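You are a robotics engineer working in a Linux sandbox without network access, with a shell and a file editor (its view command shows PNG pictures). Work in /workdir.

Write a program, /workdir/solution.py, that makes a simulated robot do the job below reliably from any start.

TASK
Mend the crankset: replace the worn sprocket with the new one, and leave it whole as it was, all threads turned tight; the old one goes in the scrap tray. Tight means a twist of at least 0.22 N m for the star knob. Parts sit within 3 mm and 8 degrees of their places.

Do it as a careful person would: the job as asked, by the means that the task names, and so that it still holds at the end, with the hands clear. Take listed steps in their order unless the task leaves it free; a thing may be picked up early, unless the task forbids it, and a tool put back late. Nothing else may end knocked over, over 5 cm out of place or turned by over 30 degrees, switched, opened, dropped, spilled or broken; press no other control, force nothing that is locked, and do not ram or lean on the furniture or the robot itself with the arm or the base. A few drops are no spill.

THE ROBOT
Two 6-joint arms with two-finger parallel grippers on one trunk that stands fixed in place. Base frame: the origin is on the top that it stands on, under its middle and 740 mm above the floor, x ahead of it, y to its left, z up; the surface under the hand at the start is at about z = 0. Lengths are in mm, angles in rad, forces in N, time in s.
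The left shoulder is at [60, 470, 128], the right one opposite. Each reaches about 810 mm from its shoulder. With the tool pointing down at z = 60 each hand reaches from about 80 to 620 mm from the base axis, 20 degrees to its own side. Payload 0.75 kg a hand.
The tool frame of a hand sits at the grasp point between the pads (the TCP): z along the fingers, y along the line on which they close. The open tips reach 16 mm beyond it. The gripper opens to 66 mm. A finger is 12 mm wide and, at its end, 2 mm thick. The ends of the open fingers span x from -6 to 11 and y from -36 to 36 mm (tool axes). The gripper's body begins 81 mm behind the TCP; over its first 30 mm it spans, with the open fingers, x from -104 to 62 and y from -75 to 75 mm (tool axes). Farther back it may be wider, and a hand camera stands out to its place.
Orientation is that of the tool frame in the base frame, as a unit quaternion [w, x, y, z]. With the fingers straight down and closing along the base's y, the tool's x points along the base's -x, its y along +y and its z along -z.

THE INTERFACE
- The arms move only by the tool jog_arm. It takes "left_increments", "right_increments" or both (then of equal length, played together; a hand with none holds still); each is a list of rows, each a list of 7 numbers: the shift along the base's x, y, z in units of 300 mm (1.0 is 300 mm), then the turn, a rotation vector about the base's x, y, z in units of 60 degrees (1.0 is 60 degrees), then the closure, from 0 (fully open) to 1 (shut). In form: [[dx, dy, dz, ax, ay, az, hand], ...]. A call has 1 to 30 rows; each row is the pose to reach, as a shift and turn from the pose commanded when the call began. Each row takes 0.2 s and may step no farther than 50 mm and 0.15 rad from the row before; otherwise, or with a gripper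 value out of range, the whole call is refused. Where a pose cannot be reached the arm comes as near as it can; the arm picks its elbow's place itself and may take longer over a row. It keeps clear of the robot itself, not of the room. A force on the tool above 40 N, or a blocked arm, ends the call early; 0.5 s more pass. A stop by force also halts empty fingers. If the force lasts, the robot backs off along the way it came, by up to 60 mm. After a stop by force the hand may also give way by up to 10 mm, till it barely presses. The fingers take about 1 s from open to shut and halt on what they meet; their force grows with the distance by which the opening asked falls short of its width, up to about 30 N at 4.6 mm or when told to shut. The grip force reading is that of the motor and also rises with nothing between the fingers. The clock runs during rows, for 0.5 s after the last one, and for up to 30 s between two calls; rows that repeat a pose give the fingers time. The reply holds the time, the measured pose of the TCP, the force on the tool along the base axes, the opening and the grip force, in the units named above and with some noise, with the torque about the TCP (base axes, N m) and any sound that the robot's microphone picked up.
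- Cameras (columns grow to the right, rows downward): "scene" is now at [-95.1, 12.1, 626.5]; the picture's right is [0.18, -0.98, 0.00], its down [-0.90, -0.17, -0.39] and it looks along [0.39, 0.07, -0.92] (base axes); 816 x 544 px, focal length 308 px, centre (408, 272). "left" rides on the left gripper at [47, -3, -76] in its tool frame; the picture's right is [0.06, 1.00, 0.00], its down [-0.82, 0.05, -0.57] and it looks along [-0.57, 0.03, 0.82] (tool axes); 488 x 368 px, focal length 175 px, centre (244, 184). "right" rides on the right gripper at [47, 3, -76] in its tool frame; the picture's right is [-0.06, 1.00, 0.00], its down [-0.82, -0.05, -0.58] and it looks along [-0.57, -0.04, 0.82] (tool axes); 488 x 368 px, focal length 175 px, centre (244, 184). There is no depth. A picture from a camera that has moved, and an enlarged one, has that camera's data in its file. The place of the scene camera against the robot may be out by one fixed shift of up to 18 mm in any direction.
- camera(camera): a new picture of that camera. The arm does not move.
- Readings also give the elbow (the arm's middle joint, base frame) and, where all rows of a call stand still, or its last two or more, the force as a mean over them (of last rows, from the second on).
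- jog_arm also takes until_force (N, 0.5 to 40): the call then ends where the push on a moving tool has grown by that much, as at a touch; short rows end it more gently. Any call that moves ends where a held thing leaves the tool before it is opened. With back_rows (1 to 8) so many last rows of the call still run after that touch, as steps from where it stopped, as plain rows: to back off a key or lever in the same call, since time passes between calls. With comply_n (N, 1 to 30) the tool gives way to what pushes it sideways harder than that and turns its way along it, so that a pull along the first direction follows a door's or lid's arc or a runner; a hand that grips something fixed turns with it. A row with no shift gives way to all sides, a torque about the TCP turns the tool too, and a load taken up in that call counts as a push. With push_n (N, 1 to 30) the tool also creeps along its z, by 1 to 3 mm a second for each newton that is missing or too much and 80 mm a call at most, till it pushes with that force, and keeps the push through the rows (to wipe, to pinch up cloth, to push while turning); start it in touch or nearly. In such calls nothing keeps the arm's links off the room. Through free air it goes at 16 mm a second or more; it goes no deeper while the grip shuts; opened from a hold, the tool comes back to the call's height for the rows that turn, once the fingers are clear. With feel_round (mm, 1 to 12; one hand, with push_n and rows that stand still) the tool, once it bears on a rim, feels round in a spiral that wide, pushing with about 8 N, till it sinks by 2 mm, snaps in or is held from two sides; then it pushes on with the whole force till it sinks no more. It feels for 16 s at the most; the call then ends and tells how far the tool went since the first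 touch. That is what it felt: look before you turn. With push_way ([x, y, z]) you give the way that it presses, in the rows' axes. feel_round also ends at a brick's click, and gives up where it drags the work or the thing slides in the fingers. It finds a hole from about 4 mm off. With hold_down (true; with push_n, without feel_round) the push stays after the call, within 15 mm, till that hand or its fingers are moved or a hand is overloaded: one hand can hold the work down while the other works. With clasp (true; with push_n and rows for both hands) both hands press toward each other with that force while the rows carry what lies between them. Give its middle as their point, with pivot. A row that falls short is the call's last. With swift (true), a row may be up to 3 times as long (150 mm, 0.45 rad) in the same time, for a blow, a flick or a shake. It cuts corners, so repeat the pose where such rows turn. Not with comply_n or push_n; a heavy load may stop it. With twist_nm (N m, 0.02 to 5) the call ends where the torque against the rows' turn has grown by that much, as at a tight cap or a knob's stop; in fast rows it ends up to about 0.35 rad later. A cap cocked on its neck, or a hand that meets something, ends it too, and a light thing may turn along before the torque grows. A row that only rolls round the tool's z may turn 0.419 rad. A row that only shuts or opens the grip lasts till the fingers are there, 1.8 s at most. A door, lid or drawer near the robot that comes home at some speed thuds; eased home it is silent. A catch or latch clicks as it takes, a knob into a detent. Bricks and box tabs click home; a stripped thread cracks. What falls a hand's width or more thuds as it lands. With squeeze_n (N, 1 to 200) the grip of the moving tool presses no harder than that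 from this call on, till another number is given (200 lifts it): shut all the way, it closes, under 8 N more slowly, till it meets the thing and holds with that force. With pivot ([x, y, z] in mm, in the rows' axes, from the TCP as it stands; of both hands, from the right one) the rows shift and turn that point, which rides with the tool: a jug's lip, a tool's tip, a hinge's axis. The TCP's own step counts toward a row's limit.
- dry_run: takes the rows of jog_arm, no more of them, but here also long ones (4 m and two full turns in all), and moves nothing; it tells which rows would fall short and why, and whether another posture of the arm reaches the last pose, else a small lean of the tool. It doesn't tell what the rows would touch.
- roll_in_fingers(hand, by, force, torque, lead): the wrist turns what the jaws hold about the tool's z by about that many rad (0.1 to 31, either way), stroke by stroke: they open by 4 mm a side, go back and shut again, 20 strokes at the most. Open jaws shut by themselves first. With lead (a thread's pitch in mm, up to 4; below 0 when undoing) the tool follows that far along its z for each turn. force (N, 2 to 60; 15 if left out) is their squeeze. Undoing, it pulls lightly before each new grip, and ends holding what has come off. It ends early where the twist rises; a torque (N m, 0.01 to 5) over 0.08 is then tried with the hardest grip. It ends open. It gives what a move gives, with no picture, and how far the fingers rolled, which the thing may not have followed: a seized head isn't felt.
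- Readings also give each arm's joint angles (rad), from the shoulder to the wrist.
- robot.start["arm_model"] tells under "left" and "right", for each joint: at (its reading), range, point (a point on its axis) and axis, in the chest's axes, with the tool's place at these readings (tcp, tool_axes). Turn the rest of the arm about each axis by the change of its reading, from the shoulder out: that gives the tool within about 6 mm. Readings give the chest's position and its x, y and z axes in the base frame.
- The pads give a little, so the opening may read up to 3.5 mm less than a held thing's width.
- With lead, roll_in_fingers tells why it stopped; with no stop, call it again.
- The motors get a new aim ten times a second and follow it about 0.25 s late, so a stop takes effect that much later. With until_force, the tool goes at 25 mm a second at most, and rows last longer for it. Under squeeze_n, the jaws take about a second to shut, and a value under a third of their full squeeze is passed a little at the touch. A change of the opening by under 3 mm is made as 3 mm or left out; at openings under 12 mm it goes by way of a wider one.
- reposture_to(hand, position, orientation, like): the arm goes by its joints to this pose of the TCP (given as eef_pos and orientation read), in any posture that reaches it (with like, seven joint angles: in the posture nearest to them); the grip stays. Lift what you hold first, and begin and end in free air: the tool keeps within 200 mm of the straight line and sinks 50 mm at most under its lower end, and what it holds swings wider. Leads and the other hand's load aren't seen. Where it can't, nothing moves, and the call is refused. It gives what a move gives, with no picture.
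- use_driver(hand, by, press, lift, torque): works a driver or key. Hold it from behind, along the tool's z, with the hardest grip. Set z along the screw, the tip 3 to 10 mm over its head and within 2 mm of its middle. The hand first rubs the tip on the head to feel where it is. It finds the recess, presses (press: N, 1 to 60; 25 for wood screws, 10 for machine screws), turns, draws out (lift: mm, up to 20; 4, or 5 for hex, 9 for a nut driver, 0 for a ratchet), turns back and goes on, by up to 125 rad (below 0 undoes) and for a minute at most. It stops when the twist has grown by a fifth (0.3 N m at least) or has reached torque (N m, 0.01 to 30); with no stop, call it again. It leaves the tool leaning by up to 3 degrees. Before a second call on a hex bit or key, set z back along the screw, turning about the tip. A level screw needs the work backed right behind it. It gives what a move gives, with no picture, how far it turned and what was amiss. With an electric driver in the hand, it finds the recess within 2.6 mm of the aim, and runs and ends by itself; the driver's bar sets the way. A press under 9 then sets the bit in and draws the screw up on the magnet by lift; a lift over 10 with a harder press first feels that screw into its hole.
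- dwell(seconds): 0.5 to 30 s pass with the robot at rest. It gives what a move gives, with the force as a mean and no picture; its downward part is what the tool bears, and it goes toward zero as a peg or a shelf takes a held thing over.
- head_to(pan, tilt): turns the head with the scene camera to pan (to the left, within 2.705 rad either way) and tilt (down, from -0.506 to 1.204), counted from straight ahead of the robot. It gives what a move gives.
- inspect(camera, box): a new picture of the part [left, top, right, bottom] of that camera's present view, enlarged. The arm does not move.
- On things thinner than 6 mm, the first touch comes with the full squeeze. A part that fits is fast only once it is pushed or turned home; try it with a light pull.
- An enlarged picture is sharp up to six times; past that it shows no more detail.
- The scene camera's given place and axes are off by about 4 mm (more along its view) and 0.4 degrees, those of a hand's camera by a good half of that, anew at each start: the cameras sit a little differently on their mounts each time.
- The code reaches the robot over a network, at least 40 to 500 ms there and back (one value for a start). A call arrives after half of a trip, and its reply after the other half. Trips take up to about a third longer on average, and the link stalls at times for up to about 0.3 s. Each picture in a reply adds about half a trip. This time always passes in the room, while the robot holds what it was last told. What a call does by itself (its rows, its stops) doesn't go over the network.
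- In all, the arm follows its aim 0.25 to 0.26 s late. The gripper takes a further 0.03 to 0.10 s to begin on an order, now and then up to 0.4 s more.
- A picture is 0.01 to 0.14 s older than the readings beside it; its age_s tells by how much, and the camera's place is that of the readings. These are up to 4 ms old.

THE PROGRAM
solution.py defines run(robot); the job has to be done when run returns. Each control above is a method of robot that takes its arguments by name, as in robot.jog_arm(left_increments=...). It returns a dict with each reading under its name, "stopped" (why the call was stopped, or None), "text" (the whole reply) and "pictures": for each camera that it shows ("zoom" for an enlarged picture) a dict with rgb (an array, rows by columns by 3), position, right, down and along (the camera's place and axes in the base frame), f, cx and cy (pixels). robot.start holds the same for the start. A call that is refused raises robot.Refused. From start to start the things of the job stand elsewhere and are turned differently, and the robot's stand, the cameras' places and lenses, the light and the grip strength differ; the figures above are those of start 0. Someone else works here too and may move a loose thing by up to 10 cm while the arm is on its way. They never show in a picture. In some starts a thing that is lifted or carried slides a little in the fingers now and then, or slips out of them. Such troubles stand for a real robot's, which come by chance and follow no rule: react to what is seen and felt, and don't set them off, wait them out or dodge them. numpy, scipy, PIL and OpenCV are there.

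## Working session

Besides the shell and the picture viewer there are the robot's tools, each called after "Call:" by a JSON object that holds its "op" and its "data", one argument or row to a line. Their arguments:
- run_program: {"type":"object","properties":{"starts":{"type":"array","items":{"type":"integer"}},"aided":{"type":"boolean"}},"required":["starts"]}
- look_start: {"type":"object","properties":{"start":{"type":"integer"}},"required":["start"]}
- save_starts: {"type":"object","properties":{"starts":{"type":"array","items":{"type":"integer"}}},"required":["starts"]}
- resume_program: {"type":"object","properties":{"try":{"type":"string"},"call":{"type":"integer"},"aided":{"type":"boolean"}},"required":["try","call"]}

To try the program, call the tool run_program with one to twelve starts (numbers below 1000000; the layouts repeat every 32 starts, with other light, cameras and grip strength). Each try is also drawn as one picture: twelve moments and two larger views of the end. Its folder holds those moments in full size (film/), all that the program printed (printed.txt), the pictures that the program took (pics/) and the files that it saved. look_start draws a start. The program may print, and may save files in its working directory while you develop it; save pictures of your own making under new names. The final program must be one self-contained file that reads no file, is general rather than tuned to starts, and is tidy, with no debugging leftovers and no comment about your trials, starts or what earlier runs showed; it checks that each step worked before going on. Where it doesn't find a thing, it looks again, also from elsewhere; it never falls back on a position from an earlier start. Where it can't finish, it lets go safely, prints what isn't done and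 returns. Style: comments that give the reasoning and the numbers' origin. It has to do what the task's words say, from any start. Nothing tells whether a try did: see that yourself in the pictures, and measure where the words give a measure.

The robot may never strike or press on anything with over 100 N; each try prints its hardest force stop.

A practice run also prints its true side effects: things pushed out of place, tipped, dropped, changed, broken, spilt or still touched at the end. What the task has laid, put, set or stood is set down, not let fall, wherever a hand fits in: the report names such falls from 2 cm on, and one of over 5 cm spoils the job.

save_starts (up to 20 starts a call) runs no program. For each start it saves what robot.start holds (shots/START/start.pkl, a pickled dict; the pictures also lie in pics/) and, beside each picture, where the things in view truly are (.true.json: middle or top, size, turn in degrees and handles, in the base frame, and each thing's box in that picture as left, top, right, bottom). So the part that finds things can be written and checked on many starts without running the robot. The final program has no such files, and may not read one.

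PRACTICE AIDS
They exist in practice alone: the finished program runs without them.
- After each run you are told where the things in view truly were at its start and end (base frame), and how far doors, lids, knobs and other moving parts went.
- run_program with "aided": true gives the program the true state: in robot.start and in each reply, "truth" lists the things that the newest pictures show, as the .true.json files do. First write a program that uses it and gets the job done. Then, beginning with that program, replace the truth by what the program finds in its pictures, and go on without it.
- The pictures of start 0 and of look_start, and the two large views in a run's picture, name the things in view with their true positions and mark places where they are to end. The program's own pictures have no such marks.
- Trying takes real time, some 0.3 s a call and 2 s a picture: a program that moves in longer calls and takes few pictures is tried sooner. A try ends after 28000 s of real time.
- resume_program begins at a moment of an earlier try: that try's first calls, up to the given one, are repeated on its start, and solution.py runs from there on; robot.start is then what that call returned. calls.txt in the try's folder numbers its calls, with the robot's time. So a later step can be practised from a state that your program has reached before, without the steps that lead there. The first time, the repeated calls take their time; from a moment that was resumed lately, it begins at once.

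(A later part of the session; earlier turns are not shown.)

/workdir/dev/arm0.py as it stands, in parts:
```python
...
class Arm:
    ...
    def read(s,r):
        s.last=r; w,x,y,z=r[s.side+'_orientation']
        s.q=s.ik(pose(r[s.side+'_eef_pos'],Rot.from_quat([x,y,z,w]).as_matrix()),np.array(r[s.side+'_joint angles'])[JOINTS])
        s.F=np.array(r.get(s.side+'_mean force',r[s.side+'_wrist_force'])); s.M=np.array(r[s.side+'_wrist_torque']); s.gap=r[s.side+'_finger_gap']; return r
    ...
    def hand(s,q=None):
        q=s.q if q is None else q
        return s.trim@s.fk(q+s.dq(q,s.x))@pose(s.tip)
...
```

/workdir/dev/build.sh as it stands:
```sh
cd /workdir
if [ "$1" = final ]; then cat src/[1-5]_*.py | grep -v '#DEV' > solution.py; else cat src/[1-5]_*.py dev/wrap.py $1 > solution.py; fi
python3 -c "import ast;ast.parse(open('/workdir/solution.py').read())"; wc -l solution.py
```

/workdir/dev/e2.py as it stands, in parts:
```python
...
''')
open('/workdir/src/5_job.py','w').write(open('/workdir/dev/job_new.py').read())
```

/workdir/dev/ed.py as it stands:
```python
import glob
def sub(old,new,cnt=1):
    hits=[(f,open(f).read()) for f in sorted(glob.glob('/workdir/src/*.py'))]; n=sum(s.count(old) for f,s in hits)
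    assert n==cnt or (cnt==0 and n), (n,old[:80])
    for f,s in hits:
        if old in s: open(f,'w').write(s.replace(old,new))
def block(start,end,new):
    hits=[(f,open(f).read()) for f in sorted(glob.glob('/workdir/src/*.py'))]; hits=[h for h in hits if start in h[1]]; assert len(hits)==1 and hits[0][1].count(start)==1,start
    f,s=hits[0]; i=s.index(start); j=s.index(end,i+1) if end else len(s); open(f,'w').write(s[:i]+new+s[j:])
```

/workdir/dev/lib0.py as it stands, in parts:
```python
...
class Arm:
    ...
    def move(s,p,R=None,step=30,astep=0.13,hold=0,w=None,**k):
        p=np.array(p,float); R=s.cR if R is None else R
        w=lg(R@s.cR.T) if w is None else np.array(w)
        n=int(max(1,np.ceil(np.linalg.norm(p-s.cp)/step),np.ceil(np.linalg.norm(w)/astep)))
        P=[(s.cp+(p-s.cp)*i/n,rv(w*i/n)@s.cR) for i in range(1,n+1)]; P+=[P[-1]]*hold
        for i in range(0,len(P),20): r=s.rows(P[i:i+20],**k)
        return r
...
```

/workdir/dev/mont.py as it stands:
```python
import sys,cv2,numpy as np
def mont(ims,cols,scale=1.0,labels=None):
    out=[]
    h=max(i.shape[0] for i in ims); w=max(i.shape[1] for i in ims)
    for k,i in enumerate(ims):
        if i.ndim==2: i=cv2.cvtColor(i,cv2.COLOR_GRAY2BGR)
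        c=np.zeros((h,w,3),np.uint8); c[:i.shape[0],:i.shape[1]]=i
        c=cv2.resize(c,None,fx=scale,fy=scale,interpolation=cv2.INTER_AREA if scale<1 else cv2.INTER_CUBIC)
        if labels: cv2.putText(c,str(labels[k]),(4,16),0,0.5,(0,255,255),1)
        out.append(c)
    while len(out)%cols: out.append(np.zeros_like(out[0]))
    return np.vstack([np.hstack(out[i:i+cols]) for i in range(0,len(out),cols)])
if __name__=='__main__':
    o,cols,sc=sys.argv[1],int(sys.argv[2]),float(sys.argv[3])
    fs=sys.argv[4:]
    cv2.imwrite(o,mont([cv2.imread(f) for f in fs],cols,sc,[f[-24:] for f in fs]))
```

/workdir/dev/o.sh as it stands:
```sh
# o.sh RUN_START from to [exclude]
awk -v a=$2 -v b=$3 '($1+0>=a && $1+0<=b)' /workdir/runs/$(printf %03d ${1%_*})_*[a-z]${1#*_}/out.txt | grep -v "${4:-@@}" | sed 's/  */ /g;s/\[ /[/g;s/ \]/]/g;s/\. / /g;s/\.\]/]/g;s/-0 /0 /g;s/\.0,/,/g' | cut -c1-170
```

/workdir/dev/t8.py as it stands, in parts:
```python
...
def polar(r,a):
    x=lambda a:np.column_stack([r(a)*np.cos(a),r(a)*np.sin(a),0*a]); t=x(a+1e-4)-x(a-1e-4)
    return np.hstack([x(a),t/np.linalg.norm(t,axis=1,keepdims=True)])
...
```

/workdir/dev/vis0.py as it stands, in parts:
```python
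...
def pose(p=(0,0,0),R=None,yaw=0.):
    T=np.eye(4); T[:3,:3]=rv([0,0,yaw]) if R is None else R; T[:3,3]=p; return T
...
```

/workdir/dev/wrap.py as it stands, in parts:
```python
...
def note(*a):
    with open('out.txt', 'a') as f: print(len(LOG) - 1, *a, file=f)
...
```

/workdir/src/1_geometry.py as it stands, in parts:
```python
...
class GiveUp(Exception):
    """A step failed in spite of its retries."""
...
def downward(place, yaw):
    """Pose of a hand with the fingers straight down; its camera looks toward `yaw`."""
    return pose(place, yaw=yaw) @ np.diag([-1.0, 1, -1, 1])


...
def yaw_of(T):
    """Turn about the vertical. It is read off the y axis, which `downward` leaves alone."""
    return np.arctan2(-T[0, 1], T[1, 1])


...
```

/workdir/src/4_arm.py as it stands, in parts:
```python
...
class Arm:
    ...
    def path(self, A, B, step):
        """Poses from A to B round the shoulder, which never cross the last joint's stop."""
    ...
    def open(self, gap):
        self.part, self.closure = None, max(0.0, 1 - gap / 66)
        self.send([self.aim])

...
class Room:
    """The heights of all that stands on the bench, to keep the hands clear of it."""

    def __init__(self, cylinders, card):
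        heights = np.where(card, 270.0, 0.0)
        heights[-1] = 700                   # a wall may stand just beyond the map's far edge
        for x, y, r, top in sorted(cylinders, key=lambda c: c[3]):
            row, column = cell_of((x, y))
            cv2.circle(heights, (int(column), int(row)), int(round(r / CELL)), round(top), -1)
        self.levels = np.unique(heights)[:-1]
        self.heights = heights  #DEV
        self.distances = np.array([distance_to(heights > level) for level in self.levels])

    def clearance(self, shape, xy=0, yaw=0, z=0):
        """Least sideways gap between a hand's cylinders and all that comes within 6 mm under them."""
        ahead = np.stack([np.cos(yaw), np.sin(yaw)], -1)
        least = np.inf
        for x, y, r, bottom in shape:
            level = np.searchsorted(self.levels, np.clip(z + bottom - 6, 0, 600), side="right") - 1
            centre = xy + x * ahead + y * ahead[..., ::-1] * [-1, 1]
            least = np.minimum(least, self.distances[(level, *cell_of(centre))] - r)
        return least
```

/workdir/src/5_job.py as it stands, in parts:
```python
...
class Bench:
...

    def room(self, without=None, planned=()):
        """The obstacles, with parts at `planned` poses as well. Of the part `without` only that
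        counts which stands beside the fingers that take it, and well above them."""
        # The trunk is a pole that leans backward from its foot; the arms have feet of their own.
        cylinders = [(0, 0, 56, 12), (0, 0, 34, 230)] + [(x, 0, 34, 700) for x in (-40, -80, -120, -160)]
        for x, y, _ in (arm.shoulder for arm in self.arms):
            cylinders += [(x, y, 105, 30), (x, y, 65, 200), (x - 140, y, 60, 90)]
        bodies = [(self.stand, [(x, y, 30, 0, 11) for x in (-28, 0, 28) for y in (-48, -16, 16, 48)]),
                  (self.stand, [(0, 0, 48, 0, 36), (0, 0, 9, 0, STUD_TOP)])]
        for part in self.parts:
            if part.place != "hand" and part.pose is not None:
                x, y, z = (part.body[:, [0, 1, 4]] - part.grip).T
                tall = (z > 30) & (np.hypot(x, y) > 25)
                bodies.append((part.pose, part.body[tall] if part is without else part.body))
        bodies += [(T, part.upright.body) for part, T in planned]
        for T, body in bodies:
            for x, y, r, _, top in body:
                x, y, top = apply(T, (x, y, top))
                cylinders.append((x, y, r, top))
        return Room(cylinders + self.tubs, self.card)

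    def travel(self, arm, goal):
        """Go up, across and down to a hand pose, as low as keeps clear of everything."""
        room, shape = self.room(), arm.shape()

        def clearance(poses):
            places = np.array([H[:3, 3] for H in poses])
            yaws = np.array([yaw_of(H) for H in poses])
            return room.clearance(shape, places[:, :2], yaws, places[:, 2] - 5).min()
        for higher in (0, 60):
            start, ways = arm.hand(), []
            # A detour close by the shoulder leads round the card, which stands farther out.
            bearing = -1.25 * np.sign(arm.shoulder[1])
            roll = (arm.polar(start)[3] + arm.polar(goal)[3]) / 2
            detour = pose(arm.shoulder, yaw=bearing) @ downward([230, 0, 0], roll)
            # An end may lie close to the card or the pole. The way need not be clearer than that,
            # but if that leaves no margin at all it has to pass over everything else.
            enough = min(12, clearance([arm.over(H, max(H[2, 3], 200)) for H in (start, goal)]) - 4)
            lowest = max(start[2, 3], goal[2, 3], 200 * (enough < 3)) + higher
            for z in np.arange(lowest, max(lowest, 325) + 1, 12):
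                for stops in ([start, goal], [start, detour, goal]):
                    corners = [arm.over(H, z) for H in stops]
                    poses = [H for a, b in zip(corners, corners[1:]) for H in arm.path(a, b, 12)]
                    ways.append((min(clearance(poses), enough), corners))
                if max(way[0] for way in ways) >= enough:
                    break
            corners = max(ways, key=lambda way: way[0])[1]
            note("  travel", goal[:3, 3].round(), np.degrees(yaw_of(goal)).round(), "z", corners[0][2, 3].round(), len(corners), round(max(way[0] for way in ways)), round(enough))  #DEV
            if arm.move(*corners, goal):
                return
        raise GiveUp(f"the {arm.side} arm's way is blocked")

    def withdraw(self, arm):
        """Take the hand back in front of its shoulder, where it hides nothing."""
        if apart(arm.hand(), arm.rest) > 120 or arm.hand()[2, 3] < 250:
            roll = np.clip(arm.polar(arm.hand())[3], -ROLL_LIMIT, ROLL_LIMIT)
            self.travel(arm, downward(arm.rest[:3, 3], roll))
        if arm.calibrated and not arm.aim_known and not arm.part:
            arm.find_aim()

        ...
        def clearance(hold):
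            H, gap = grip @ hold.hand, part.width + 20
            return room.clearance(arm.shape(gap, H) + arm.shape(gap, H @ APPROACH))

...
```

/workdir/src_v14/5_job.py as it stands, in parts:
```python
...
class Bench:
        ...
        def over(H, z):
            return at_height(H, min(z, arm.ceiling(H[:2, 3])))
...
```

```bash
cd /workdir; python3 - <<'E'
import sys; sys.path.insert(0,'dev')
from ed import *
sub('''    """The heights of all that stands on the bench, to keep the hands clear of it."""

    def __init__(self, cylinders, card):
        heights = np.where(card, 270.0, 0.0)
        heights[-1] = 700                   # a wall may stand just beyond the map's far edge
''','''    """The heights of all that stands on the bench and ends `below`, to keep the hands clear of it."""

    def __init__(self, cylinders, card, below=np.inf):
        heights = np.where(card, 270.0, 0.0)
''')
sub('''        self.levels = np.unique(heights)[:-1]
''','''        heights[heights >= below] = 0
        heights[-1] = 700                   # a wall may stand just beyond the map's far edge
        self.levels = np.unique(heights)[:-1]
''')
sub('''    def room(self, without=None, planned=()):''','''    def room(self, without=None, planned=(), below=np.inf):''')
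sub('''Room(cylinders + self.tubs, self.card)''','''Room(cylinders + self.tubs, self.card, below)''')
s=open('src/5_job.py').read()
a=s.index('    def travel(self, arm, goal):'); b=s.index('    def withdraw(self, arm):')
s=s[:a]+'''    def travel(self, arm, goal):
        """Go up, across and down to a hand pose, as low as keeps clear of everything."""
        rooms, shape = (self.room(), self.room(below=200)), arm.shape()

        def clearances(poses):
            places = np.array([H[:3, 3] for H in poses])
            yaws = np.array([yaw_of(H) for H in poses])
            return np.array([room.clearance(shape, places[:, :2], yaws, places[:, 2] - 5).min()
                             for room in rooms])
        for higher in (0, 60):
            start, ways = arm.hand(), []
            # A detour close by the shoulder leads round the card, which stands farther out.
            bearing = -1.25 * np.sign(arm.shoulder[1])
            roll = (arm.polar(start)[3] + arm.polar(goal)[3]) / 2
            detour = pose(arm.shoulder, yaw=bearing) @ downward([230, 0, 0], roll)
            # An end may lie close to the card or the pole. The way need not be clearer of these
            # than that, but it keeps its full margin from the low things.
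            enough = np.minimum(12, clearances([arm.over(H, max(H[2, 3], 200)) for H in (start, goal)]) - 4)
            lowest = max(start[2, 3], goal[2, 3]) + higher
            for z in np.arange(lowest, max(lowest, 325) + 1, 12):
                for stops in ([start, goal], [start, detour, goal]):
                    corners = [arm.over(H, z) for H in stops]
                    poses = [H for a, b in zip(corners, corners[1:]) for H in arm.path(a, b, 12)]
                    ways.append((max(*enough - clearances(poses), 0), corners))
                shortfall, corners = min(ways, key=lambda way: way[0])
                if shortfall == 0:
                    break
            note("  travel", goal[:3, 3].round(), np.degrees(yaw_of(goal)).round(), "z", corners[0][2, 3].round(), len(corners), round(enough[0] - shortfall), round(enough[0]))  #DEV
            # More than the margin and what the cylinders are too stout would be a sure collision.
            if shortfall > 16 + max(enough[0], 0) / 2:
                break
            if arm.move(*corners, goal):
                return
        raise GiveUp(f"the {arm.side} arm's way is blocked")

'''+s[b:]
open('src/5_job.py','w').write(s)
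E
echo
```

```text
(no output)
```

```bash
cd /workdir; for f in runs/0[2-4][0-9]_*/out.txt; do grep -H " travel " $f | awk '$0 ~ / z / && $(NF-2)~/^[23]$/ { if ($(NF-1)-$NF < -10) print }' | sed 's/  */ /g;s/runs.//;s/.out.txt//' ; done | cut -c1-120 | head -40
```

```text
(no output)
```

```bash
cd /workdir; python3 - <<'E'
import sys; sys.path.insert(0,'dev')
from ed import *
sub('''            # More than the margin and what the cylinders are too stout would be a sure collision.
            if shortfall > 16 + max(enough[0], 0) / 2:
                break
''','''            if shortfall > 15:              # more than the whole margin
                break
''')
E
cat dev/mkresume.py; cat dev/x_res.py | head -30 | cut -c1-200; grep -n "" runs/050_start174/calls.txt | sed -n '300,309p'
```

```text
# mkresume.py RUN:call ... -> x_res.py
from u import *
import base64
S={}
for a in sys.argv[1:]:
    r,c=a.split(':'); L=loadlog(r); s=dict(L[0][2]); s.pop('truth',None)
    s={k:(v.tolist() if isinstance(v,np.ndarray) else v) for k,v in s.items()}
    s['pictures']={k:{a:(b.tolist() if isinstance(b,np.ndarray) else b) for a,b in p.items() if a!='rgb'} for k,p in s['pictures'].items()}
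    t=float([l for l in open(rundir(r)+'/calls.txt') if l.split()[0]==c][0].split()[1]); S[t]=s
open('x_res.py','w').write(open('x_resume.py').read()+f'''
import base64
STARTS = pickle.loads(base64.b64decode({base64.b64encode(pickle.dumps(S))!r}))
init0 = Job.__init__
def init(self, robot):
    now = robot.dwell(seconds=0.5)
    robot.start = STARTS[min(STARTS, key=lambda t: abs(t + 1 - now['time_s']))]
    for p in robot.start['pictures'].values(): p['rgb'] = np.full((368, 488, 3), 99, np.uint8)
    init0(self, robot)
    for arm in self.arms: arm.read(now); arm.aim = arm.q.copy()
Job.__init__ = init
''')

# ---- go on from a half-done state (development only)
def find_crankset(self):
    self.robot.head_to(pan=0, tilt=1.2); self.look_at_scene()
    TRUTH.update({t['name']: t for t in self.robot.head_to(pan=0, tilt=1.2).get('truth', []) if 'centre' in t})
    on = [(p, t) for p in self.parts for n, t in TRUTH.items() if p.name in n and t['centre'][2] > 55 and t['tilt'] < 8]
    x, y, _ = on[-1][1]['centre'] if on else (50, 240, 0); self.stand = pose([x, y, 0], yaw=0 if y > 0 else np.pi)
    for p, _ in on: self.seated(p)
    self.steps = [(self.shift, self.worn)] * (self.worn.place == 'bench') + [(self.shift, self.spacer)]
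Job.find_crankset = find_crankset

import base64
STARTS = pickle.loads(base64.b64decode(b'gASV8EEAAAAAAAB9lChHQHhLMzMzMzN9lCiMB3N0b3BwZWSUTowEdGV4dJRY9QIAAHRpbWVfczogMC4wCmxlZnRfZWVmX3BvczogWzI5OC44LCAzNjIuOSwgMjgzLjddCmxlZnRfb3JpZW50YXRpb246IFstMC4
init0 = Job.__init__
def init(self, robot):
    now = robot.dwell(seconds=0.5)
    robot.start = STARTS[min(STARTS, key=lambda t: abs(t + 1 - now['time_s']))]
    for p in robot.start['pictures'].values(): p['rgb'] = np.full((368, 488, 3), 99, np.uint8)
    init0(self, robot)
    for arm in self.arms: arm.read(now); arm.aim = arm.q.copy()
Job.__init__ = init
300:300 529.4 s jog_arm
301:301 530.7 s jog_arm
302:302 532.2 s jog_arm
303:303 534.3 s jog_arm
304:304 535.7 s jog_arm
305:305 537.2 s jog_arm
306:306 537.5 s dry_run
307:307 537.7 s dry_run
308:308 541.9 s jog_arm
309:309 543.4 s jog_arm
```

```bash
cd /workdir; bash dev/build.sh
```

```text
2057 solution.py
```

Call:
{"op": "run_program", "data": {
  "starts": [174,181,182,183,184,185,186,187,188,189,190,191],
  "aided": true
}}

```text
start 174: the program ran to its end; ended at 1010 s after 609 calls; force stops 0; side effects: none; picture: runs/051_start174/film.png
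truly, at the start (base frame, mm): new sprocket middle [133.0, 122.0, 11.0], turned -93.0 degrees; shaft spacer middle [0.0, 240.0, 80.0], turned 90.0 degrees; crank arm middle [48.0, 240.0, 122.0], turned 0.0 degrees; star knob middle [0.0, 240.0, 119.0], turned 90.0 degrees; worn sprocket middle [0.0, 240.0, 61.0], turned 90.0 degrees; scrap tray top [20.0, -160.0, 4.0], turned 90.0 degrees
truly, at the end (base frame, mm): new sprocket middle [0.0, 240.0, 61.0], turned -90.0 degrees; shaft spacer middle [0.0, 240.0, 80.0], turned 0.0 degrees; crank arm middle [48.0, 238.0, 122.0], turned -3.0 degrees; star knob middle [0.0, 240.0, 119.0], turned -160.0 degrees; worn sprocket middle [19.0, -161.0, 15.0], turned 90.0 degrees; scrap tray top [20.0, -160.0, 4.0], turned 90.0 degrees
The new sprocket is on, the star knob is tight and the worn one is in the tray.
calls 610 time 1009.5 cpu 21

start 181: the program ran to its end; ended at 1065 s after 588 calls; force stops 0; side effects: none; picture: runs/051_start181/film.png
truly, at the start (base frame, mm): new sprocket middle [15.0, -177.0, 11.0], turned -138.0 degrees; crank arm middle [102.0, -140.0, 122.0], turned -180.0 degrees; star knob middle [150.0, -140.0, 119.0], turned -90.0 degrees; worn sprocket middle [150.0, -140.0, 61.0], turned -90.0 degrees; scrap tray top [130.0, 260.0, 4.0], turned -90.0 degrees; sealed grease tub middle [520.0, -420.0, 30.0], turned -103.0 degrees; scrap tray middle [130.0, 260.0, 16.0], turned -90.0 degrees
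truly, at the end (base frame, mm): new sprocket middle [150.0, -140.0, 61.0], turned 90.0 degrees; shaft spacer middle [150.0, -140.0, 80.0], turned -90.0 degrees; crank arm middle [102.0, -138.0, 122.0], turned 177.0 degrees; star knob middle [150.0, -140.0, 119.0], turned -30.0 degrees; worn sprocket middle [130.0, 262.0, 15.0], turned -89.0 degrees; scrap tray top [130.0, 260.0, 4.0], turned -90.0 degrees; sealed grease tub middle [520.0, -420.0, 30.0], turned -103.0 degrees; scrap tray middle [130.0, 260.0, 16.0], turned -90.0 degrees
The new sprocket is on, the star knob is tight and the worn one is in the tray.
calls 589 time 1065.3 cpu 20

start 182: the program ran to its end; ended at 943 s after 597 calls; force stops 0; side effects: none; picture: runs/051_start182/film.png
truly, at the start (base frame, mm): new sprocket middle [175.0, 262.0, 11.0], turned 28.0 degrees; shaft spacer middle [50.0, 140.0, 80.0], turned 90.0 degrees; crank arm middle [98.0, 140.0, 122.0], turned 0.0 degrees; star knob middle [50.0, 140.0, 119.0], turned 90.0 degrees; worn sprocket middle [50.0, 140.0, 61.0], turned 90.0 degrees; scrap tray top [70.0, -260.0, 4.0], turned 90.0 degrees; scrap tray middle [70.0, -260.0, 16.0], turned 90.0 degrees
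truly, at the end (base frame, mm): new sprocket middle [50.0, 140.0, 61.0], turned 0.0 degrees; shaft spacer middle [50.0, 140.0, 80.0], turned 90.0 degrees; crank arm middle [98.0, 138.0, 122.0], turned -2.0 degrees; star knob middle [50.0, 140.0, 119.0], turned -91.0 degrees; worn sprocket middle [67.0, -264.0, 15.0], turned 91.0 degrees; scrap tray top [70.0, -260.0, 4.0], turned 90.0 degrees; scrap tray middle [70.0, -260.0, 16.0], turned 90.0 degrees
The new sprocket is on, the star knob is tight and the worn one is in the tray.
calls 598 time 943.1 cpu 19

start 183: the program ran to its end; ended at 1058 s after 654 calls; force stops 0; side effects: none; picture: runs/051_start183/film.png
truly, at the start (base frame, mm): new sprocket middle [199.0, 68.0, 11.0], turned 108.0 degrees; shaft spacer middle [50.0, 240.0, 80.0], turned 90.0 degrees; crank arm middle [98.0, 240.0, 122.0], turned 0.0 degrees; star knob middle [50.0, 240.0, 119.0], turned 90.0 degrees; worn sprocket middle [50.0, 240.0, 61.0], turned 90.0 degrees; scrap tray top [70.0, -160.0, 4.0], turned 90.0 degrees
truly, at the end (base frame, mm): new sprocket middle [50.0, 240.0, 61.0], turned 90.0 degrees; shaft spacer middle [50.0, 240.0, 80.0], turned 90.0 degrees; crank arm middle [98.0, 238.0, 122.0], turned -2.0 degrees; star knob middle [50.0, 240.0, 119.0], turned -148.0 degrees; worn sprocket middle [70.0, -161.0, 15.0], turned 75.0 degrees; scrap tray top [70.0, -160.0, 4.0], turned 90.0 degrees
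The crank has slipped from the fingers; looking for it.
The worn sprocket has slipped from the fingers; looking for it.
The new sprocket is on, the star knob is tight and the worn one is in the tray.
calls 655 time 1057.8 cpu 23

start 184: the program ran to its end; ended at 916 s after 591 calls; force stops 0; side effects: none; picture: runs/051_start184/film.png
truly, at the start (base frame, mm): new sprocket middle [121.0, 117.0, 11.0], turned -93.0 degrees; shaft spacer middle [0.0, 240.0, 80.0], turned 90.0 degrees; crank arm middle [48.0, 240.0, 122.0], turned 0.0 degrees; star knob middle [0.0, 240.0, 119.0], turned 90.0 degrees; worn sprocket middle [0.0, 240.0, 61.0], turned 90.0 degrees; scrap tray top [20.0, -160.0, 4.0], turned 90.0 degrees
truly, at the end (base frame, mm): new sprocket middle [0.0, 240.0, 61.0], turned -90.0 degrees; shaft spacer middle [0.0, 240.0, 80.0], turned 1.0 degrees; crank arm middle [48.0, 239.0, 122.0], turned -2.0 degrees; star knob middle [0.0, 240.0, 119.0], turned -178.0 degrees; worn sprocket middle [18.0, -160.0, 15.0], turned 91.0 degrees; scrap tray top [20.0, -160.0, 4.0], turned 90.0 degrees
The spacer has slipped from the fingers; looking for it.
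The new sprocket is on, the star knob is tight and the worn one is in the tray.
calls 592 time 916.4 cpu 21

start 185: the program ran to its end; ended at 576 s after 401 calls; force stops 0; side effects: none; picture: runs/051_start185/film.png
truly, at the start (base frame, mm): new sprocket middle [138.0, 18.0, 11.0], turned 79.0 degrees; shaft spacer middle [0.0, 190.0, 80.0], turned 90.0 degrees; crank arm middle [48.0, 190.0, 122.0], turned 0.0 degrees; star knob middle [0.0, 190.0, 119.0], turned 90.0 degrees; worn sprocket middle [0.0, 190.0, 61.0], turned 90.0 degrees; scrap tray top [20.0, -210.0, 4.0], turned 90.0 degrees
truly, at the end (base frame, mm): new sprocket middle [0.0, 190.0, 61.0], turned 90.0 degrees; shaft spacer middle [0.0, 190.0, 80.0], turned 90.0 degrees; crank arm middle [50.0, 190.0, 119.0], turned 0.0 degrees; star knob middle [-77.0, 81.0, 14.0], turned 122.0 degrees; worn sprocket middle [-134.0, 241.0, 11.0], turned 90.0 degrees; scrap tray top [20.0, -210.0, 4.0], turned 90.0 degrees
Stopped: the star knob could not be picked up. Not done: fit the star knob; scrap the worn sprocket.
calls 402 time 563.3 cpu 24

start 186: the program ran to its end; ended at 1131 s after 646 calls; force stops 0; side effects: none; picture: runs/051_start186/film.png
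truly, at the start (base frame, mm): new sprocket middle [141.0, 72.0, 11.0], turned 4.0 degrees; shaft spacer middle [50.0, 240.0, 80.0], turned 90.0 degrees; crank arm middle [98.0, 240.0, 122.0], turned 0.0 degrees; star knob middle [50.0, 240.0, 119.0], turned 90.0 degrees; worn sprocket middle [50.0, 240.0, 61.0], turned 90.0 degrees; scrap tray top [70.0, -160.0, 4.0], turned 90.0 degrees
truly, at the end (base frame, mm): new sprocket middle [50.0, 240.0, 61.0], turned 180.0 degrees; shaft spacer middle [50.0, 240.0, 80.0], turned -90.0 degrees; crank arm middle [98.0, 238.0, 122.0], turned -2.0 degrees; star knob middle [50.0, 240.0, 119.0], turned -165.0 degrees; worn sprocket middle [68.0, -161.0, 15.0], turned 90.0 degrees; scrap tray top [70.0, -160.0, 4.0], turned 90.0 degrees
The new sprocket has slipped from the fingers; looking for it.
The new sprocket is on, the star knob is tight and the worn one is in the tray.
calls 647 time 1130.9 cpu 21

start 187: the program ran to its end; ended at 1136 s after 708 calls; force stops 0; side effects: none; picture: runs/051_start187/film.png
truly, at the start (base frame, mm): new sprocket middle [146.0, 124.0, 11.0], turned -66.0 degrees; shaft spacer middle [0.0, 140.0, 80.0], turned 90.0 degrees; crank arm middle [48.0, 140.0, 122.0], turned 0.0 degrees; star knob middle [0.0, 140.0, 119.0], turned 90.0 degrees; worn sprocket middle [0.0, 140.0, 61.0], turned 90.0 degrees; scrap tray top [20.0, -260.0, 4.0], turned 90.0 degrees
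truly, at the end (base frame, mm): new sprocket middle [0.0, 140.0, 61.0], turned -90.0 degrees; shaft spacer middle [0.0, 140.0, 80.0], turned 90.0 degrees; crank arm middle [48.0, 138.0, 122.0], turned -2.0 degrees; star knob middle [0.0, 140.0, 119.0], turned -164.0 degrees; worn sprocket middle [17.0, -261.0, 15.0], turned 90.0 degrees; scrap tray top [20.0, -260.0, 4.0], turned 90.0 degrees
The worn sprocket has slipped from the fingers; looking for it.
The worn sprocket has slipped from the fingers; looking for it.
The new sprocket is on, the star knob is tight and the worn one is in the tray.
calls 709 time 1136.0 cpu 23

start 188: the program ran to its end; ended at 1014 s after 626 calls; force stops 0; side effects: none; picture: runs/051_start188/film.png
truly, at the start (base frame, mm): new sprocket middle [133.0, 59.0, 11.0], turned 43.0 degrees; shaft spacer middle [50.0, 190.0, 80.0], turned 90.0 degrees; crank arm middle [98.0, 190.0, 122.0], turned 0.0 degrees; star knob middle [50.0, 190.0, 119.0], turned 90.0 degrees; worn sprocket middle [50.0, 190.0, 61.0], turned 90.0 degrees; scrap tray top [70.0, -210.0, 4.0], turned 90.0 degrees
truly, at the end (base frame, mm): new sprocket middle [50.0, 190.0, 61.0], turned 180.0 degrees; shaft spacer middle [50.0, 190.0, 80.0], turned 90.0 degrees; crank arm middle [98.0, 189.0, 122.0], turned -2.0 degrees; star knob middle [50.0, 190.0, 119.0], turned -163.0 degrees; worn sprocket middle [68.0, -210.0, 15.0], turned 92.0 degrees; scrap tray top [70.0, -210.0, 4.0], turned 90.0 degrees
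The new sprocket has slipped from the fingers; looking for it.
The new sprocket is on, the star knob is tight and the worn one is in the tray.
calls 627 time 1014.2 cpu 30

start 189: the program ran to its end; ended at 1025 s after 679 calls; force stops 0; side effects: none; picture: runs/051_start189/film.png
truly, at the start (base frame, mm): new sprocket middle [172.0, 66.0, 11.0], turned 40.0 degrees; shaft spacer middle [150.0, 240.0, 80.0], turned 90.0 degrees; crank arm middle [198.0, 240.0, 122.0], turned 0.0 degrees; star knob middle [150.0, 240.0, 119.0], turned 90.0 degrees; worn sprocket middle [150.0, 240.0, 61.0], turned 90.0 degrees; scrap tray top [170.0, -160.0, 4.0], turned 90.0 degrees
truly, at the end (base frame, mm): new sprocket middle [150.0, 240.0, 61.0], turned 0.0 degrees; shaft spacer middle [150.0, 240.0, 80.0], turned 90.0 degrees; crank arm middle [198.0, 239.0, 122.0], turned -2.0 degrees; star knob middle [150.0, 240.0, 119.0], turned 121.0 degrees; worn sprocket middle [167.0, -163.0, 15.0], turned 90.0 degrees; scrap tray top [170.0, -160.0, 4.0], turned 90.0 degrees; scrap tray middle [170.0, -160.0, 16.0], turned 90.0 degrees
The worn sprocket has slipped from the fingers; looking for it.
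The worn sprocket has slipped from the fingers; looking for it.
The new sprocket is on, the star knob is tight and the worn one is in the tray.
calls 680 time 1025.2 cpu 23

start 190: the program ran to its end; ended at 966 s after 591 calls; force stops 0; side effects: none; picture: runs/051_start190/film.png
truly, at the start (base frame, mm): new sprocket middle [-1.0, -170.0, 11.0], turned 96.0 degrees; shaft spacer middle [150.0, -240.0, 80.0], turned -90.0 degrees; crank arm middle [102.0, -240.0, 122.0], turned -180.0 degrees; star knob middle [150.0, -240.0, 119.0], turned -90.0 degrees; worn sprocket middle [150.0, -240.0, 61.0], turned -90.0 degrees; scrap tray top [130.0, 160.0, 4.0], turned -90.0 degrees; sealed grease tub middle [520.0, -520.0, 30.0], turned -103.0 degrees
truly, at the end (base frame, mm): new sprocket middle [150.0, -240.0, 61.0], turned -180.0 degrees; shaft spacer middle [150.0, -240.0, 80.0], turned -90.0 degrees; crank arm middle [102.0, -238.0, 122.0], turned 178.0 degrees; star knob middle [150.0, -240.0, 119.0], turned 15.0 degrees; worn sprocket middle [130.0, 161.0, 15.0], turned -90.0 degrees; scrap tray top [130.0, 160.0, 4.0], turned -90.0 degrees; sealed grease tub middle [520.0, -520.0, 30.0], turned -103.0 degrees
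The new sprocket is on, the star knob is tight and the worn one is in the tray.
calls 592 time 966.2 cpu 23

start 191: the program ran to its end; ended at 820 s after 545 calls; force stops 0; side effects: none; picture: runs/051_start191/film.png
truly, at the start (base frame, mm): new sprocket middle [193.0, 118.0, 11.0], turned 150.0 degrees; shaft spacer middle [50.0, 240.0, 80.0], turned 90.0 degrees; crank arm middle [98.0, 240.0, 122.0], turned 0.0 degrees; star knob middle [50.0, 240.0, 119.0], turned 90.0 degrees; worn sprocket middle [50.0, 240.0, 61.0], turned 90.0 degrees; scrap tray top [70.0, -160.0, 4.0], turned 90.0 degrees
truly, at the end (base frame, mm): new sprocket middle [50.0, 240.0, 61.0], turned -180.0 degrees; shaft spacer middle [50.0, 240.0, 80.0], turned 90.0 degrees; crank arm middle [98.0, 239.0, 122.0], turned -2.0 degrees; star knob middle [50.0, 240.0, 119.0], turned -164.0 degrees; worn sprocket middle [69.0, -160.0, 15.0], turned 91.0 degrees; scrap tray top [70.0, -160.0, 4.0], turned 90.0 degrees
The new sprocket is on, the star knob is tight and the worn one is in the tray.
calls 546 time 820.5 cpu 20
```

```bash
cd /workdir; python3 dev/s.py 51 | head -100; bash dev/o.sh 51_185 20 402 "lower\|reach\|undo\|wiggle\|pull\|grip\|travel" | grep -i "knob\|grasp\|==" | head -50
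```

```text
## 051_start174
   281 locate spacer [-121 255.4 1] [-7 15.5 0.4 -0 -0 -0.5] 0.04 T[-186, 250, 9.0],32,0
   285 spot spacer 0 [-173.3 247.9 1.6] 32.0 0.88
   287 grasp ODD 32 36 room 8.0
   305 travel [138 150 43] -30.0 z 97.0 2 2 2
## 051_start181
   249 locate new [20 -156.4 -1.3] [6.8 23.3 -0.7 0.1 -0.2 -29.6] 0.15 T[-5, -110, 11.0],-132,0
   253 spot new 0 [-5.7 -111.4 -5.6] -42.0 0.97
## 051_start182
   355 locate knob [57.9 287.7 1.2] [-17.4 3.7 0.1 0 -0 0.7] 0.1 T[32, 325, 14.0],108,0
   358 spot knob 0 [42.2 325.8 -1.1] 17.0 0.96
## 051_start183
   248 grip new [0.3 -0.6 -6.4 -0.5 -0.7 4.5] [0.5 0.3 29.7] 0.9 31.2 T[51, 241, 142.0],95,1
   322 LOST crank [-32.3 143.9 41]
   332 spot crank 0 [-75 172.8 -1.2] -32.0 0.88
   332 == fit crank
   344 reach 5 [4.3 0.3 -0.6 0.4 -0 -0.4] [0 0 1]
   351 reach 5 [3.8 -0.9 -0 -0.1 0 -0.6] [0 -1 3]
   371 AGAIN crank
   597 LOST worn [103.2 -39.2 89.9]
   607 spot worn 0 [129.2 -6.9 -2.8] 6.0 0.83
   607 == scrap worn
   613 locate worn [113.6 -5.8 -0.1] [-15.6 1.1 -0.1 -0 -0.6 -0.4] 0.92 T[114, -6, 11.0],96,0
   624 reach 5 [3.2 0.1 -0.8 0 0.1 0.4] [-1 -5 0]
   635 locate scrap tray [68.7 -160.8 -1.5] [-18.3 2.7 -1.5 0.4 0.2 -0.4] 0.96 T[70, -160, 16.0],90,0
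## 051_start184
   185 SOUND heard: thud
   185 LOST spacer [183.6 223.3 145.7]
   194 spot spacer 0 [151.6 245.4 -0.7] 25.0 0.92
   194 == remove spacer
## 051_start185
   364 locate knob [-84 120.7 -0.5] [21.2 -10.7 0 -0 0 -26.8] 0.13 T[-77, 81, 14.0],122,0
   368 spot knob 0 [-74.2 79.5 2.2] -28.0 0.9
   368 grasp ODD NONE 0 0
   369 grasp ODD NONE 0 0
   371 spot knob 0 [-74.2 79.5 2.1] -28.0 0.9
   371 grasp ODD NONE 0 0
   372 grasp ODD NONE 0 0
   374 spot knob 0 [-74.2 79.5 2.2] -28.0 0.9
   374 grasp ODD NONE 0 0
   375 grasp ODD NONE 0 0
   377 spot knob 0 [-74.2 79.5 2.1] -28.0 0.9
   377 grasp ODD NONE 0 0
   378 grasp ODD NONE 0 0
   380 spot knob 0 [-74.2 79.5 2.2] -28.0 0.9
   380 grasp ODD NONE 0 0
   381 grasp ODD NONE 0 0
   383 spot knob 0 [-74.2 79.5 2.2] -28.0 0.9
   383 grasp ODD NONE 0 0
   384 grasp ODD NONE 0 0
   386 spot knob 0 [-74.2 79.5 2.1] -28.0 0.9
   386 grasp ODD NONE 0 0
   387 grasp ODD NONE 0 0
   389 spot knob 0 [-74.2 79.5 2.1] -28.0 0.9
   389 grasp ODD NONE 0 0
   390 grasp ODD NONE 0 0
   392 spot knob 0 [-74.2 79.5 2.2] -28.0 0.9
   392 grasp ODD NONE 0 0
   393 grasp ODD NONE 0 0
   395 spot knob 0 [-74.2 79.5 2.1] -28.0 0.9
   395 grasp ODD NONE 0 0
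   396 grasp ODD NONE 0 0
   398 spot knob 0 [-74.2 79.5 2] -28.0 0.9
   398 grasp ODD NONE 0 0
   399 grasp ODD NONE 0 0
   401 spot knob 0 [-74.2 79.5 2.1] -28.0 0.9
   401 Traceback (most recent call last):
## 051_start186
   249 LOST new [150.6 72.1 142.6]
   259 spot new 0 [148.4 77.6 -4.3] 5.0 0.92
   259 == fit new
   318 locate spacer [169.4 140.9 0.6] [-5 -17.4 -0 0 -0 0] 0.01 T[102, 112, 9.0],-27,0
   322 spot spacer 0 [109.1 113.3 -1.6] -26.0 0.85
## 051_start187
   232 LOST worn [2.3 140 94.5]
   243 == remove worn
   260 LOST worn [34.8 153.3 163.4]
   271 shaft worn [-0 -1.4 52.9 7.5 0.2 -30.2] 0.89 T[0, 137, 112.0],60,7
   271 == remove worn
   279 stand [0 0.1 -0.2 -0 -0 -0] 0.37
   287 grip worn [-0.7 -2.7 -0.3 -7.2 -1.2 0.6] [0.1 -0.1 23.8] 0.91 30.9 T[138, -1, 29.0],60,6
   384 wiggles 2 fit spacer
   427 wiggles 5 fit crank
   438 AGAIN crank
   497 AGAIN knob
## 051_start188
   254 LOST new [137.1 62.3 118]
   264 spot new 0 [136.5 64.3 -4.9] 43.0 0.77
   267 == fit new
   366 grasp 0 0 room 3.0
   615 grip worn [0.4 0.6 -6.4 0.5 1 2.4] [-0.6 0.1 27.7] 0.83 31.2 T[69, -210, 36.0],91,1
## 051_start189
   222 LOST worn [155.1 233.5 113.9]
   231 == remove worn
   587 TIGHT 18.8 0.5 0.06
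   625 LOST worn [306.5 8.2 46.1]
   635 spot worn 0 [301.9 6.7 -1] -0.0 0.96
   635 == scrap worn
   670 reach 5 [-1.7 -8 -2.4 -1.1 0.6 0.4] [-2 -5 -5]
## 051_start190
20 == remove star knob
29 spot for star knob [-105 132] 0.0 15.0 24.0 edge 158.0
135 shut star knob 40.4 [2 -1 -6]
146 locate star knob [-105 131.4 -0.6] [0.5 0.2 -0.6 0.1 -0.4 -0] 0.97 T[-108, 133, 14.0],124,0
146 == remove crank
173 == remove spacer
200 == remove worn sprocket
228 == fit new sprocket
230 grasp 0 0 room 49.0
280 == fit spacer
282 grasp 0 0 room 97.0
315 == fit crank
317 grasp 0 0 room 25.0
360 == fit star knob
362 grasp 0 2 room 12.0
364 locate star knob [-84 120.7 -0.5] [21.2 -10.7 0 0 0 -26.8] 0.13 T[-77, 81, 14.0],122,0
368 spot star knob 0 [-74.2 79.5 2.2] -28.0 0.9
368 grasp ODD NONE 0 0
369 grasp ODD NONE 0 0
371 spot star knob 0 [-74.2 79.5 2.1] -28.0 0.9
371 grasp ODD NONE 0 0
372 grasp ODD NONE 0 0
374 spot star knob 0 [-74.2 79.5 2.2] -28.0 0.9
374 grasp ODD NONE 0 0
375 grasp ODD NONE 0 0
377 spot star knob 0 [-74.2 79.5 2.1] -28.0 0.9
377 grasp ODD NONE 0 0
378 grasp ODD NONE 0 0
380 spot star knob 0 [-74.2 79.5 2.2] -28.0 0.9
380 grasp ODD NONE 0 0
381 grasp ODD NONE 0 0
383 spot star knob 0 [-74.2 79.5 2.2] -28.0 0.9
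383 grasp ODD NONE 0 0
384 grasp ODD NONE 0 0
386 spot star knob 0 [-74.2 79.5 2.1] -28.0 0.9
386 grasp ODD NONE 0 0
387 grasp ODD NONE 0 0
389 spot star knob 0 [-74.2 79.5 2.1] -28.0 0.9
389 grasp ODD NONE 0 0
390 grasp ODD NONE 0 0
392 spot star knob 0 [-74.2 79.5 2.2] -28.0 0.9
392 grasp ODD NONE 0 0
393 grasp ODD NONE 0 0
395 spot star knob 0 [-74.2 79.5 2.1] -28.0 0.9
395 grasp ODD NONE 0 0
396 grasp ODD NONE 0 0
398 spot star knob 0 [-74.2 79.5 2] -28.0 0.9
398 grasp ODD NONE 0 0
399 grasp ODD NONE 0 0
401 spot star knob 0 [-74.2 79.5 2.1] -28.0 0.9
```

View /workdir/runs/051_start185/film.png

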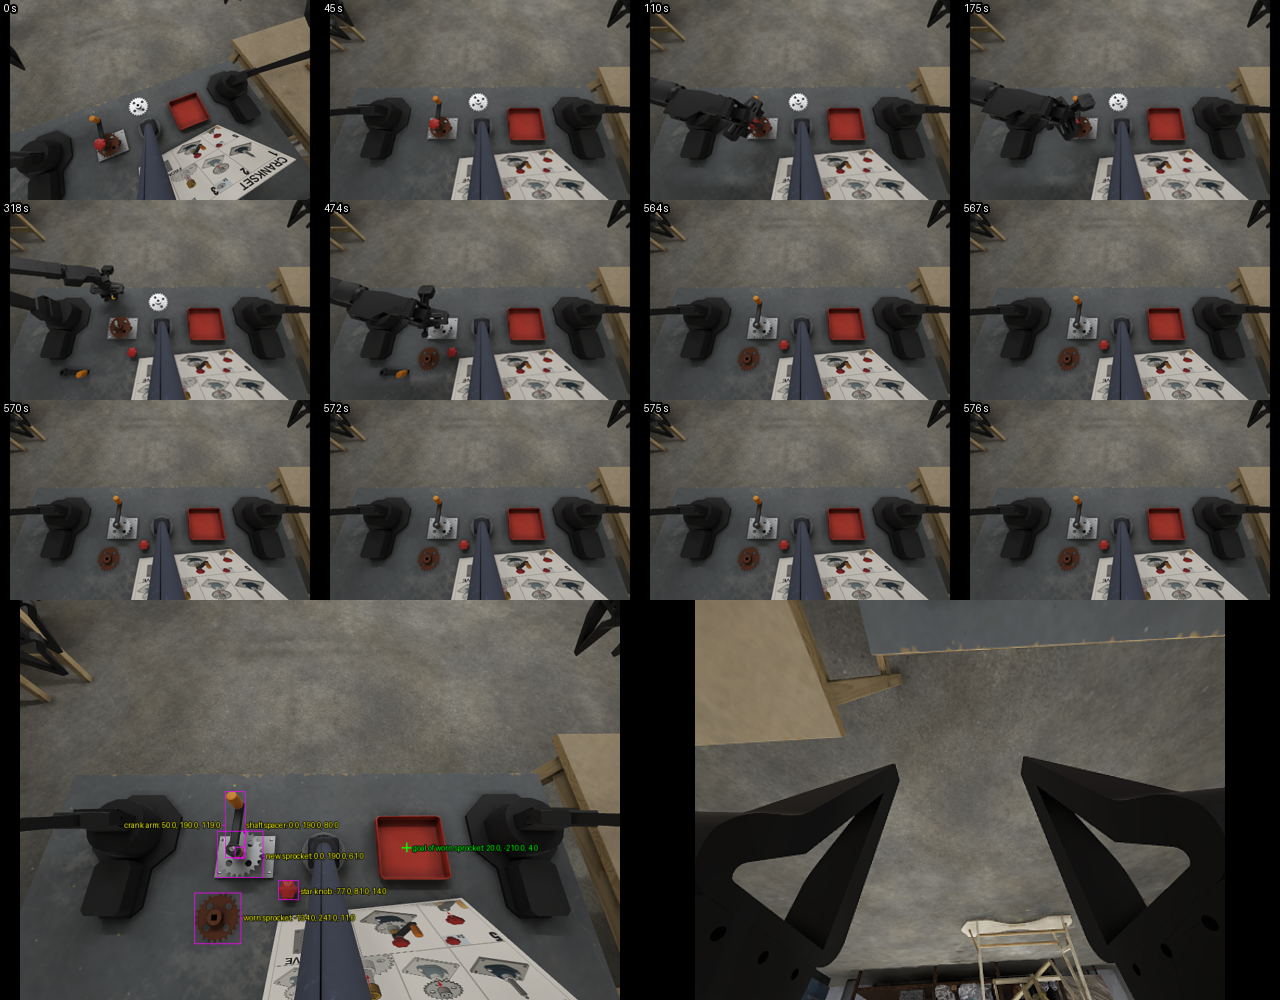

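```bash
cd /workdir/dev; cat t41.py | head -40; cat t24.py | head -50; cat u.py | head -40; sed -n '362,372p' ../runs/051_start185/calls.txt
```

```text
from t24 import *
import t24
class R:
    class Refused(Exception): pass
    def dry_run(s,**k): return {'text':''}
def job(name):
    L=loadlog(name); r=R(); r.start=dict(L[0][2]); r.start['pictures']={c:{**p,'rgb':cv2.imdecode(p['rgb'],1)} for c,p in r.start['pictures'].items()}
    J=Job(r); lines=[l.replace('[',' ').replace(']',' ').split() for l in open(rundir(name)+'/out.txt')]
    c=[l for l in lines if l[1:2]==['crankset']][-1]; J.stand=pose([float(c[2]),float(c[3]),0],yaw=np.radians(float(c[5])))
    for p in (J.worn,J.spacer,J.crank,J.knob): J.seated(p)
    c=max([l for l in lines[:12] if l[1:3]==['spot','new']],key=lambda l:float(l[-1])); J.new.pose=pose([float(c[5]),float(c[6]),0])
    idx=[i for i,e in enumerate(L) if e[0]=='camera' and e[1].get('camera')=='scene']; v=view(L,idx[1])
    J.look_at_scene=lambda *a:v; J.withdraw=lambda a:None; J.still_there=lambda *a:True; J.survey()
    J.main,J.helper=sorted(J.arms,key=lambda arm:-arm.ceiling(J.stand[:2,3])); return J,v
if __name__=='__main__':
  out=[]; t24.note=lambda *a: out.append(a); ims=[]
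  for s in range(100,112):
    J,v=job(f'28_{s}')
    im=np.uint8(np.clip(1.5*v.colours(v.pixels(np.dstack([GRID,0*GRID[...,0]])))**2,0,255))[:,:,::-1].copy()
    for t24.EDGE,col in ((0,(0,0,255)),(float(sys.argv[1]),(0,255,0))):
        out.clear(); J.parking_spot(J.knob)
        print(s,t24.EDGE,'; '.join(f'{o[1][:6]} {o[4]:.0f} {o[5]:.0f} e{o[7]:.0f}' for o in out))
        for o in out:
            r,c=cell_of(o[2]); cv2.circle(im,(int(c),int(r)),{'wo':17,'cr':3,'st':7,'sp':4}[o[1][:2]],col)
            if o[1]=='crank': d=19*np.array([np.sin(np.radians(o[3])),np.cos(np.radians(o[3]))]); cv2.line(im,tuple(np.int32([c,r]-d)),tuple(np.int32([c,r]+d)),col)
    ims.append(im[::-1,::-1])
  cv2.imwrite('m.png',np.vstack([np.hstack(ims[i:i+3]) for i in range(0,12,3)]))
from u import *
exec(open('/workdir/solution.py').read())
np.set_printoptions(precision=2)
knob,crank,spacer,worn,new,tray=make_parts()
def view(L,i):
    e=L[i]; v=View(pic(e)); v.pose=e[3]['T']; v.open=np.unpackbits(e[3]['open'])[:v.open.size].reshape(v.open.shape); return v
if __name__=='__main__':
    L=loadlog('14_29'); ims=[]
    for i in (449,453,487,492,499):
        v=view(L,i); o=[]
        for knob.posture in knob.postures:
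            T=search(v,knob.outline,knob.turns(level(L[i][3]['fits'][-1][0])),20)
            T,q=refine([v],knob.outline,T,[20,20,5,.01,.01,.1],level(T)); o.append(f'{q:.2f} {T[:3,3].round()}')
            if knob.posture is knob.postures[1]:
                im=pic(L[i])['rgb'][:368,:488,::-1].copy()
                for u_ in v.project(knob.outline,T)[1]: cv2.circle(im,tuple(int(round(c)) for c in u_),0,(0,255,0),-1)
                ims.append(im)
        print(i,*o)
    cv2.imwrite('m.png',cv2.resize(np.hstack([ims[0][60:310,150:400],ims[2][70:320,110:360]]),None,fx=2.5,fy=2.5))
    # spacer outline
    cases=[]
    for d in sorted(glob.glob('/workdir/runs/01[34]_*')):
        L=pickle.load(open(d+'/log.pkl','rb'))
        for l in open(d+'/out.txt'):
            w=l.split()
            if len(w)>2 and w[1] in('locate','grip','shaft') and w[2]=='spacer':
                T,_,g=L[int(w[0])][3]['fits'][0]
                if g.mean()>.62: cases.append((w[1],view(L,int(w[0])),T))
    for r in (11.6,12,12.3,12.6):
        def f(eye):
            e=ring(r,18,48); return e[e[:,:2]@eye[:2]>0]
        o={}
        for k,v,T in cases:
            p,px,n=v.project(f,T)
            if len(p):
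                found,c=v.nearest_edges(px,n,5); m=((found-px)*n).sum(1); o.setdefault(k,[]).append((np.median(m),np.mean((abs(m)<1)&(c>0))))
        print(r,{k:np.r_[np.mean(x,0),np.std(x,0)[0]].round(2) for k,x in o.items()})
import numpy as np, cv2, json, pickle, sys, glob
sys.path.insert(0,'/workdir/dev')
from mont import mont
np.set_printoptions(suppress=True,linewidth=170,precision=3)
def loadpic(path):
    d=json.load(open(path.replace('.png','.json')))
    d={k:(np.array(v) if isinstance(v,list) else v) for k,v in d.items()}
    d['rgb']=cv2.imread(path)[:,:,::-1].copy(); return d
def rundir(n):
    n=str(n).split('_'); return glob.glob(f'/workdir/runs/{int(n[0]):03d}_'+('*' if len(n)==1 else '*[a-z]'+n[1]))[0]
def loadlog(n):
    L=pickle.load(open(rundir(n)+'/log.pkl','rb'))
    return L
def pic(e):
    p=dict(list(e[2]['pictures'].values())[0]); p['rgb']=cv2.imdecode(p['rgb'],1); return p
def rect(p,c,z,half,res,gain=1,grid=10):
    n=int(2*half/res); u=(np.arange(n)+.5)*res-half
    X,Y=np.meshgrid(c[0]+u,c[1]-u); P=np.stack([X,Y,0*X+z],-1)-p['position']
    d=P@p['along']; mx=p['cx']+p['f']*(P@p['right'])/d-.5; my=p['cy']+p['f']*(P@p['down'])/d-.5
    im=cv2.remap(p['rgb'][:,:,::-1],mx.astype('f'),my.astype('f'),cv2.INTER_CUBIC)
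    im=np.clip(im*float(gain),0,255).astype('uint8')
    if grid:
        for a in np.arange(-(half//grid)*grid,half,grid):
            for b in np.arange(-(half//grid)*grid,half,grid):
                cv2.circle(im,(int((a+half)/res),int((b+half)/res)),2 if a==0 or b==0 else 1,(0,255,0),-1)
    return im
362 548.8 s dry_run
363 553.6 s jog_arm
364 553.6 s inspect
365 558.7 s jog_arm
366 563.3 s jog_arm
367 563.3 s camera
368 563.5 s inspect
369 564.0 s camera
370 564.4 s camera
371 564.6 s inspect
372 565.1 s camera
```

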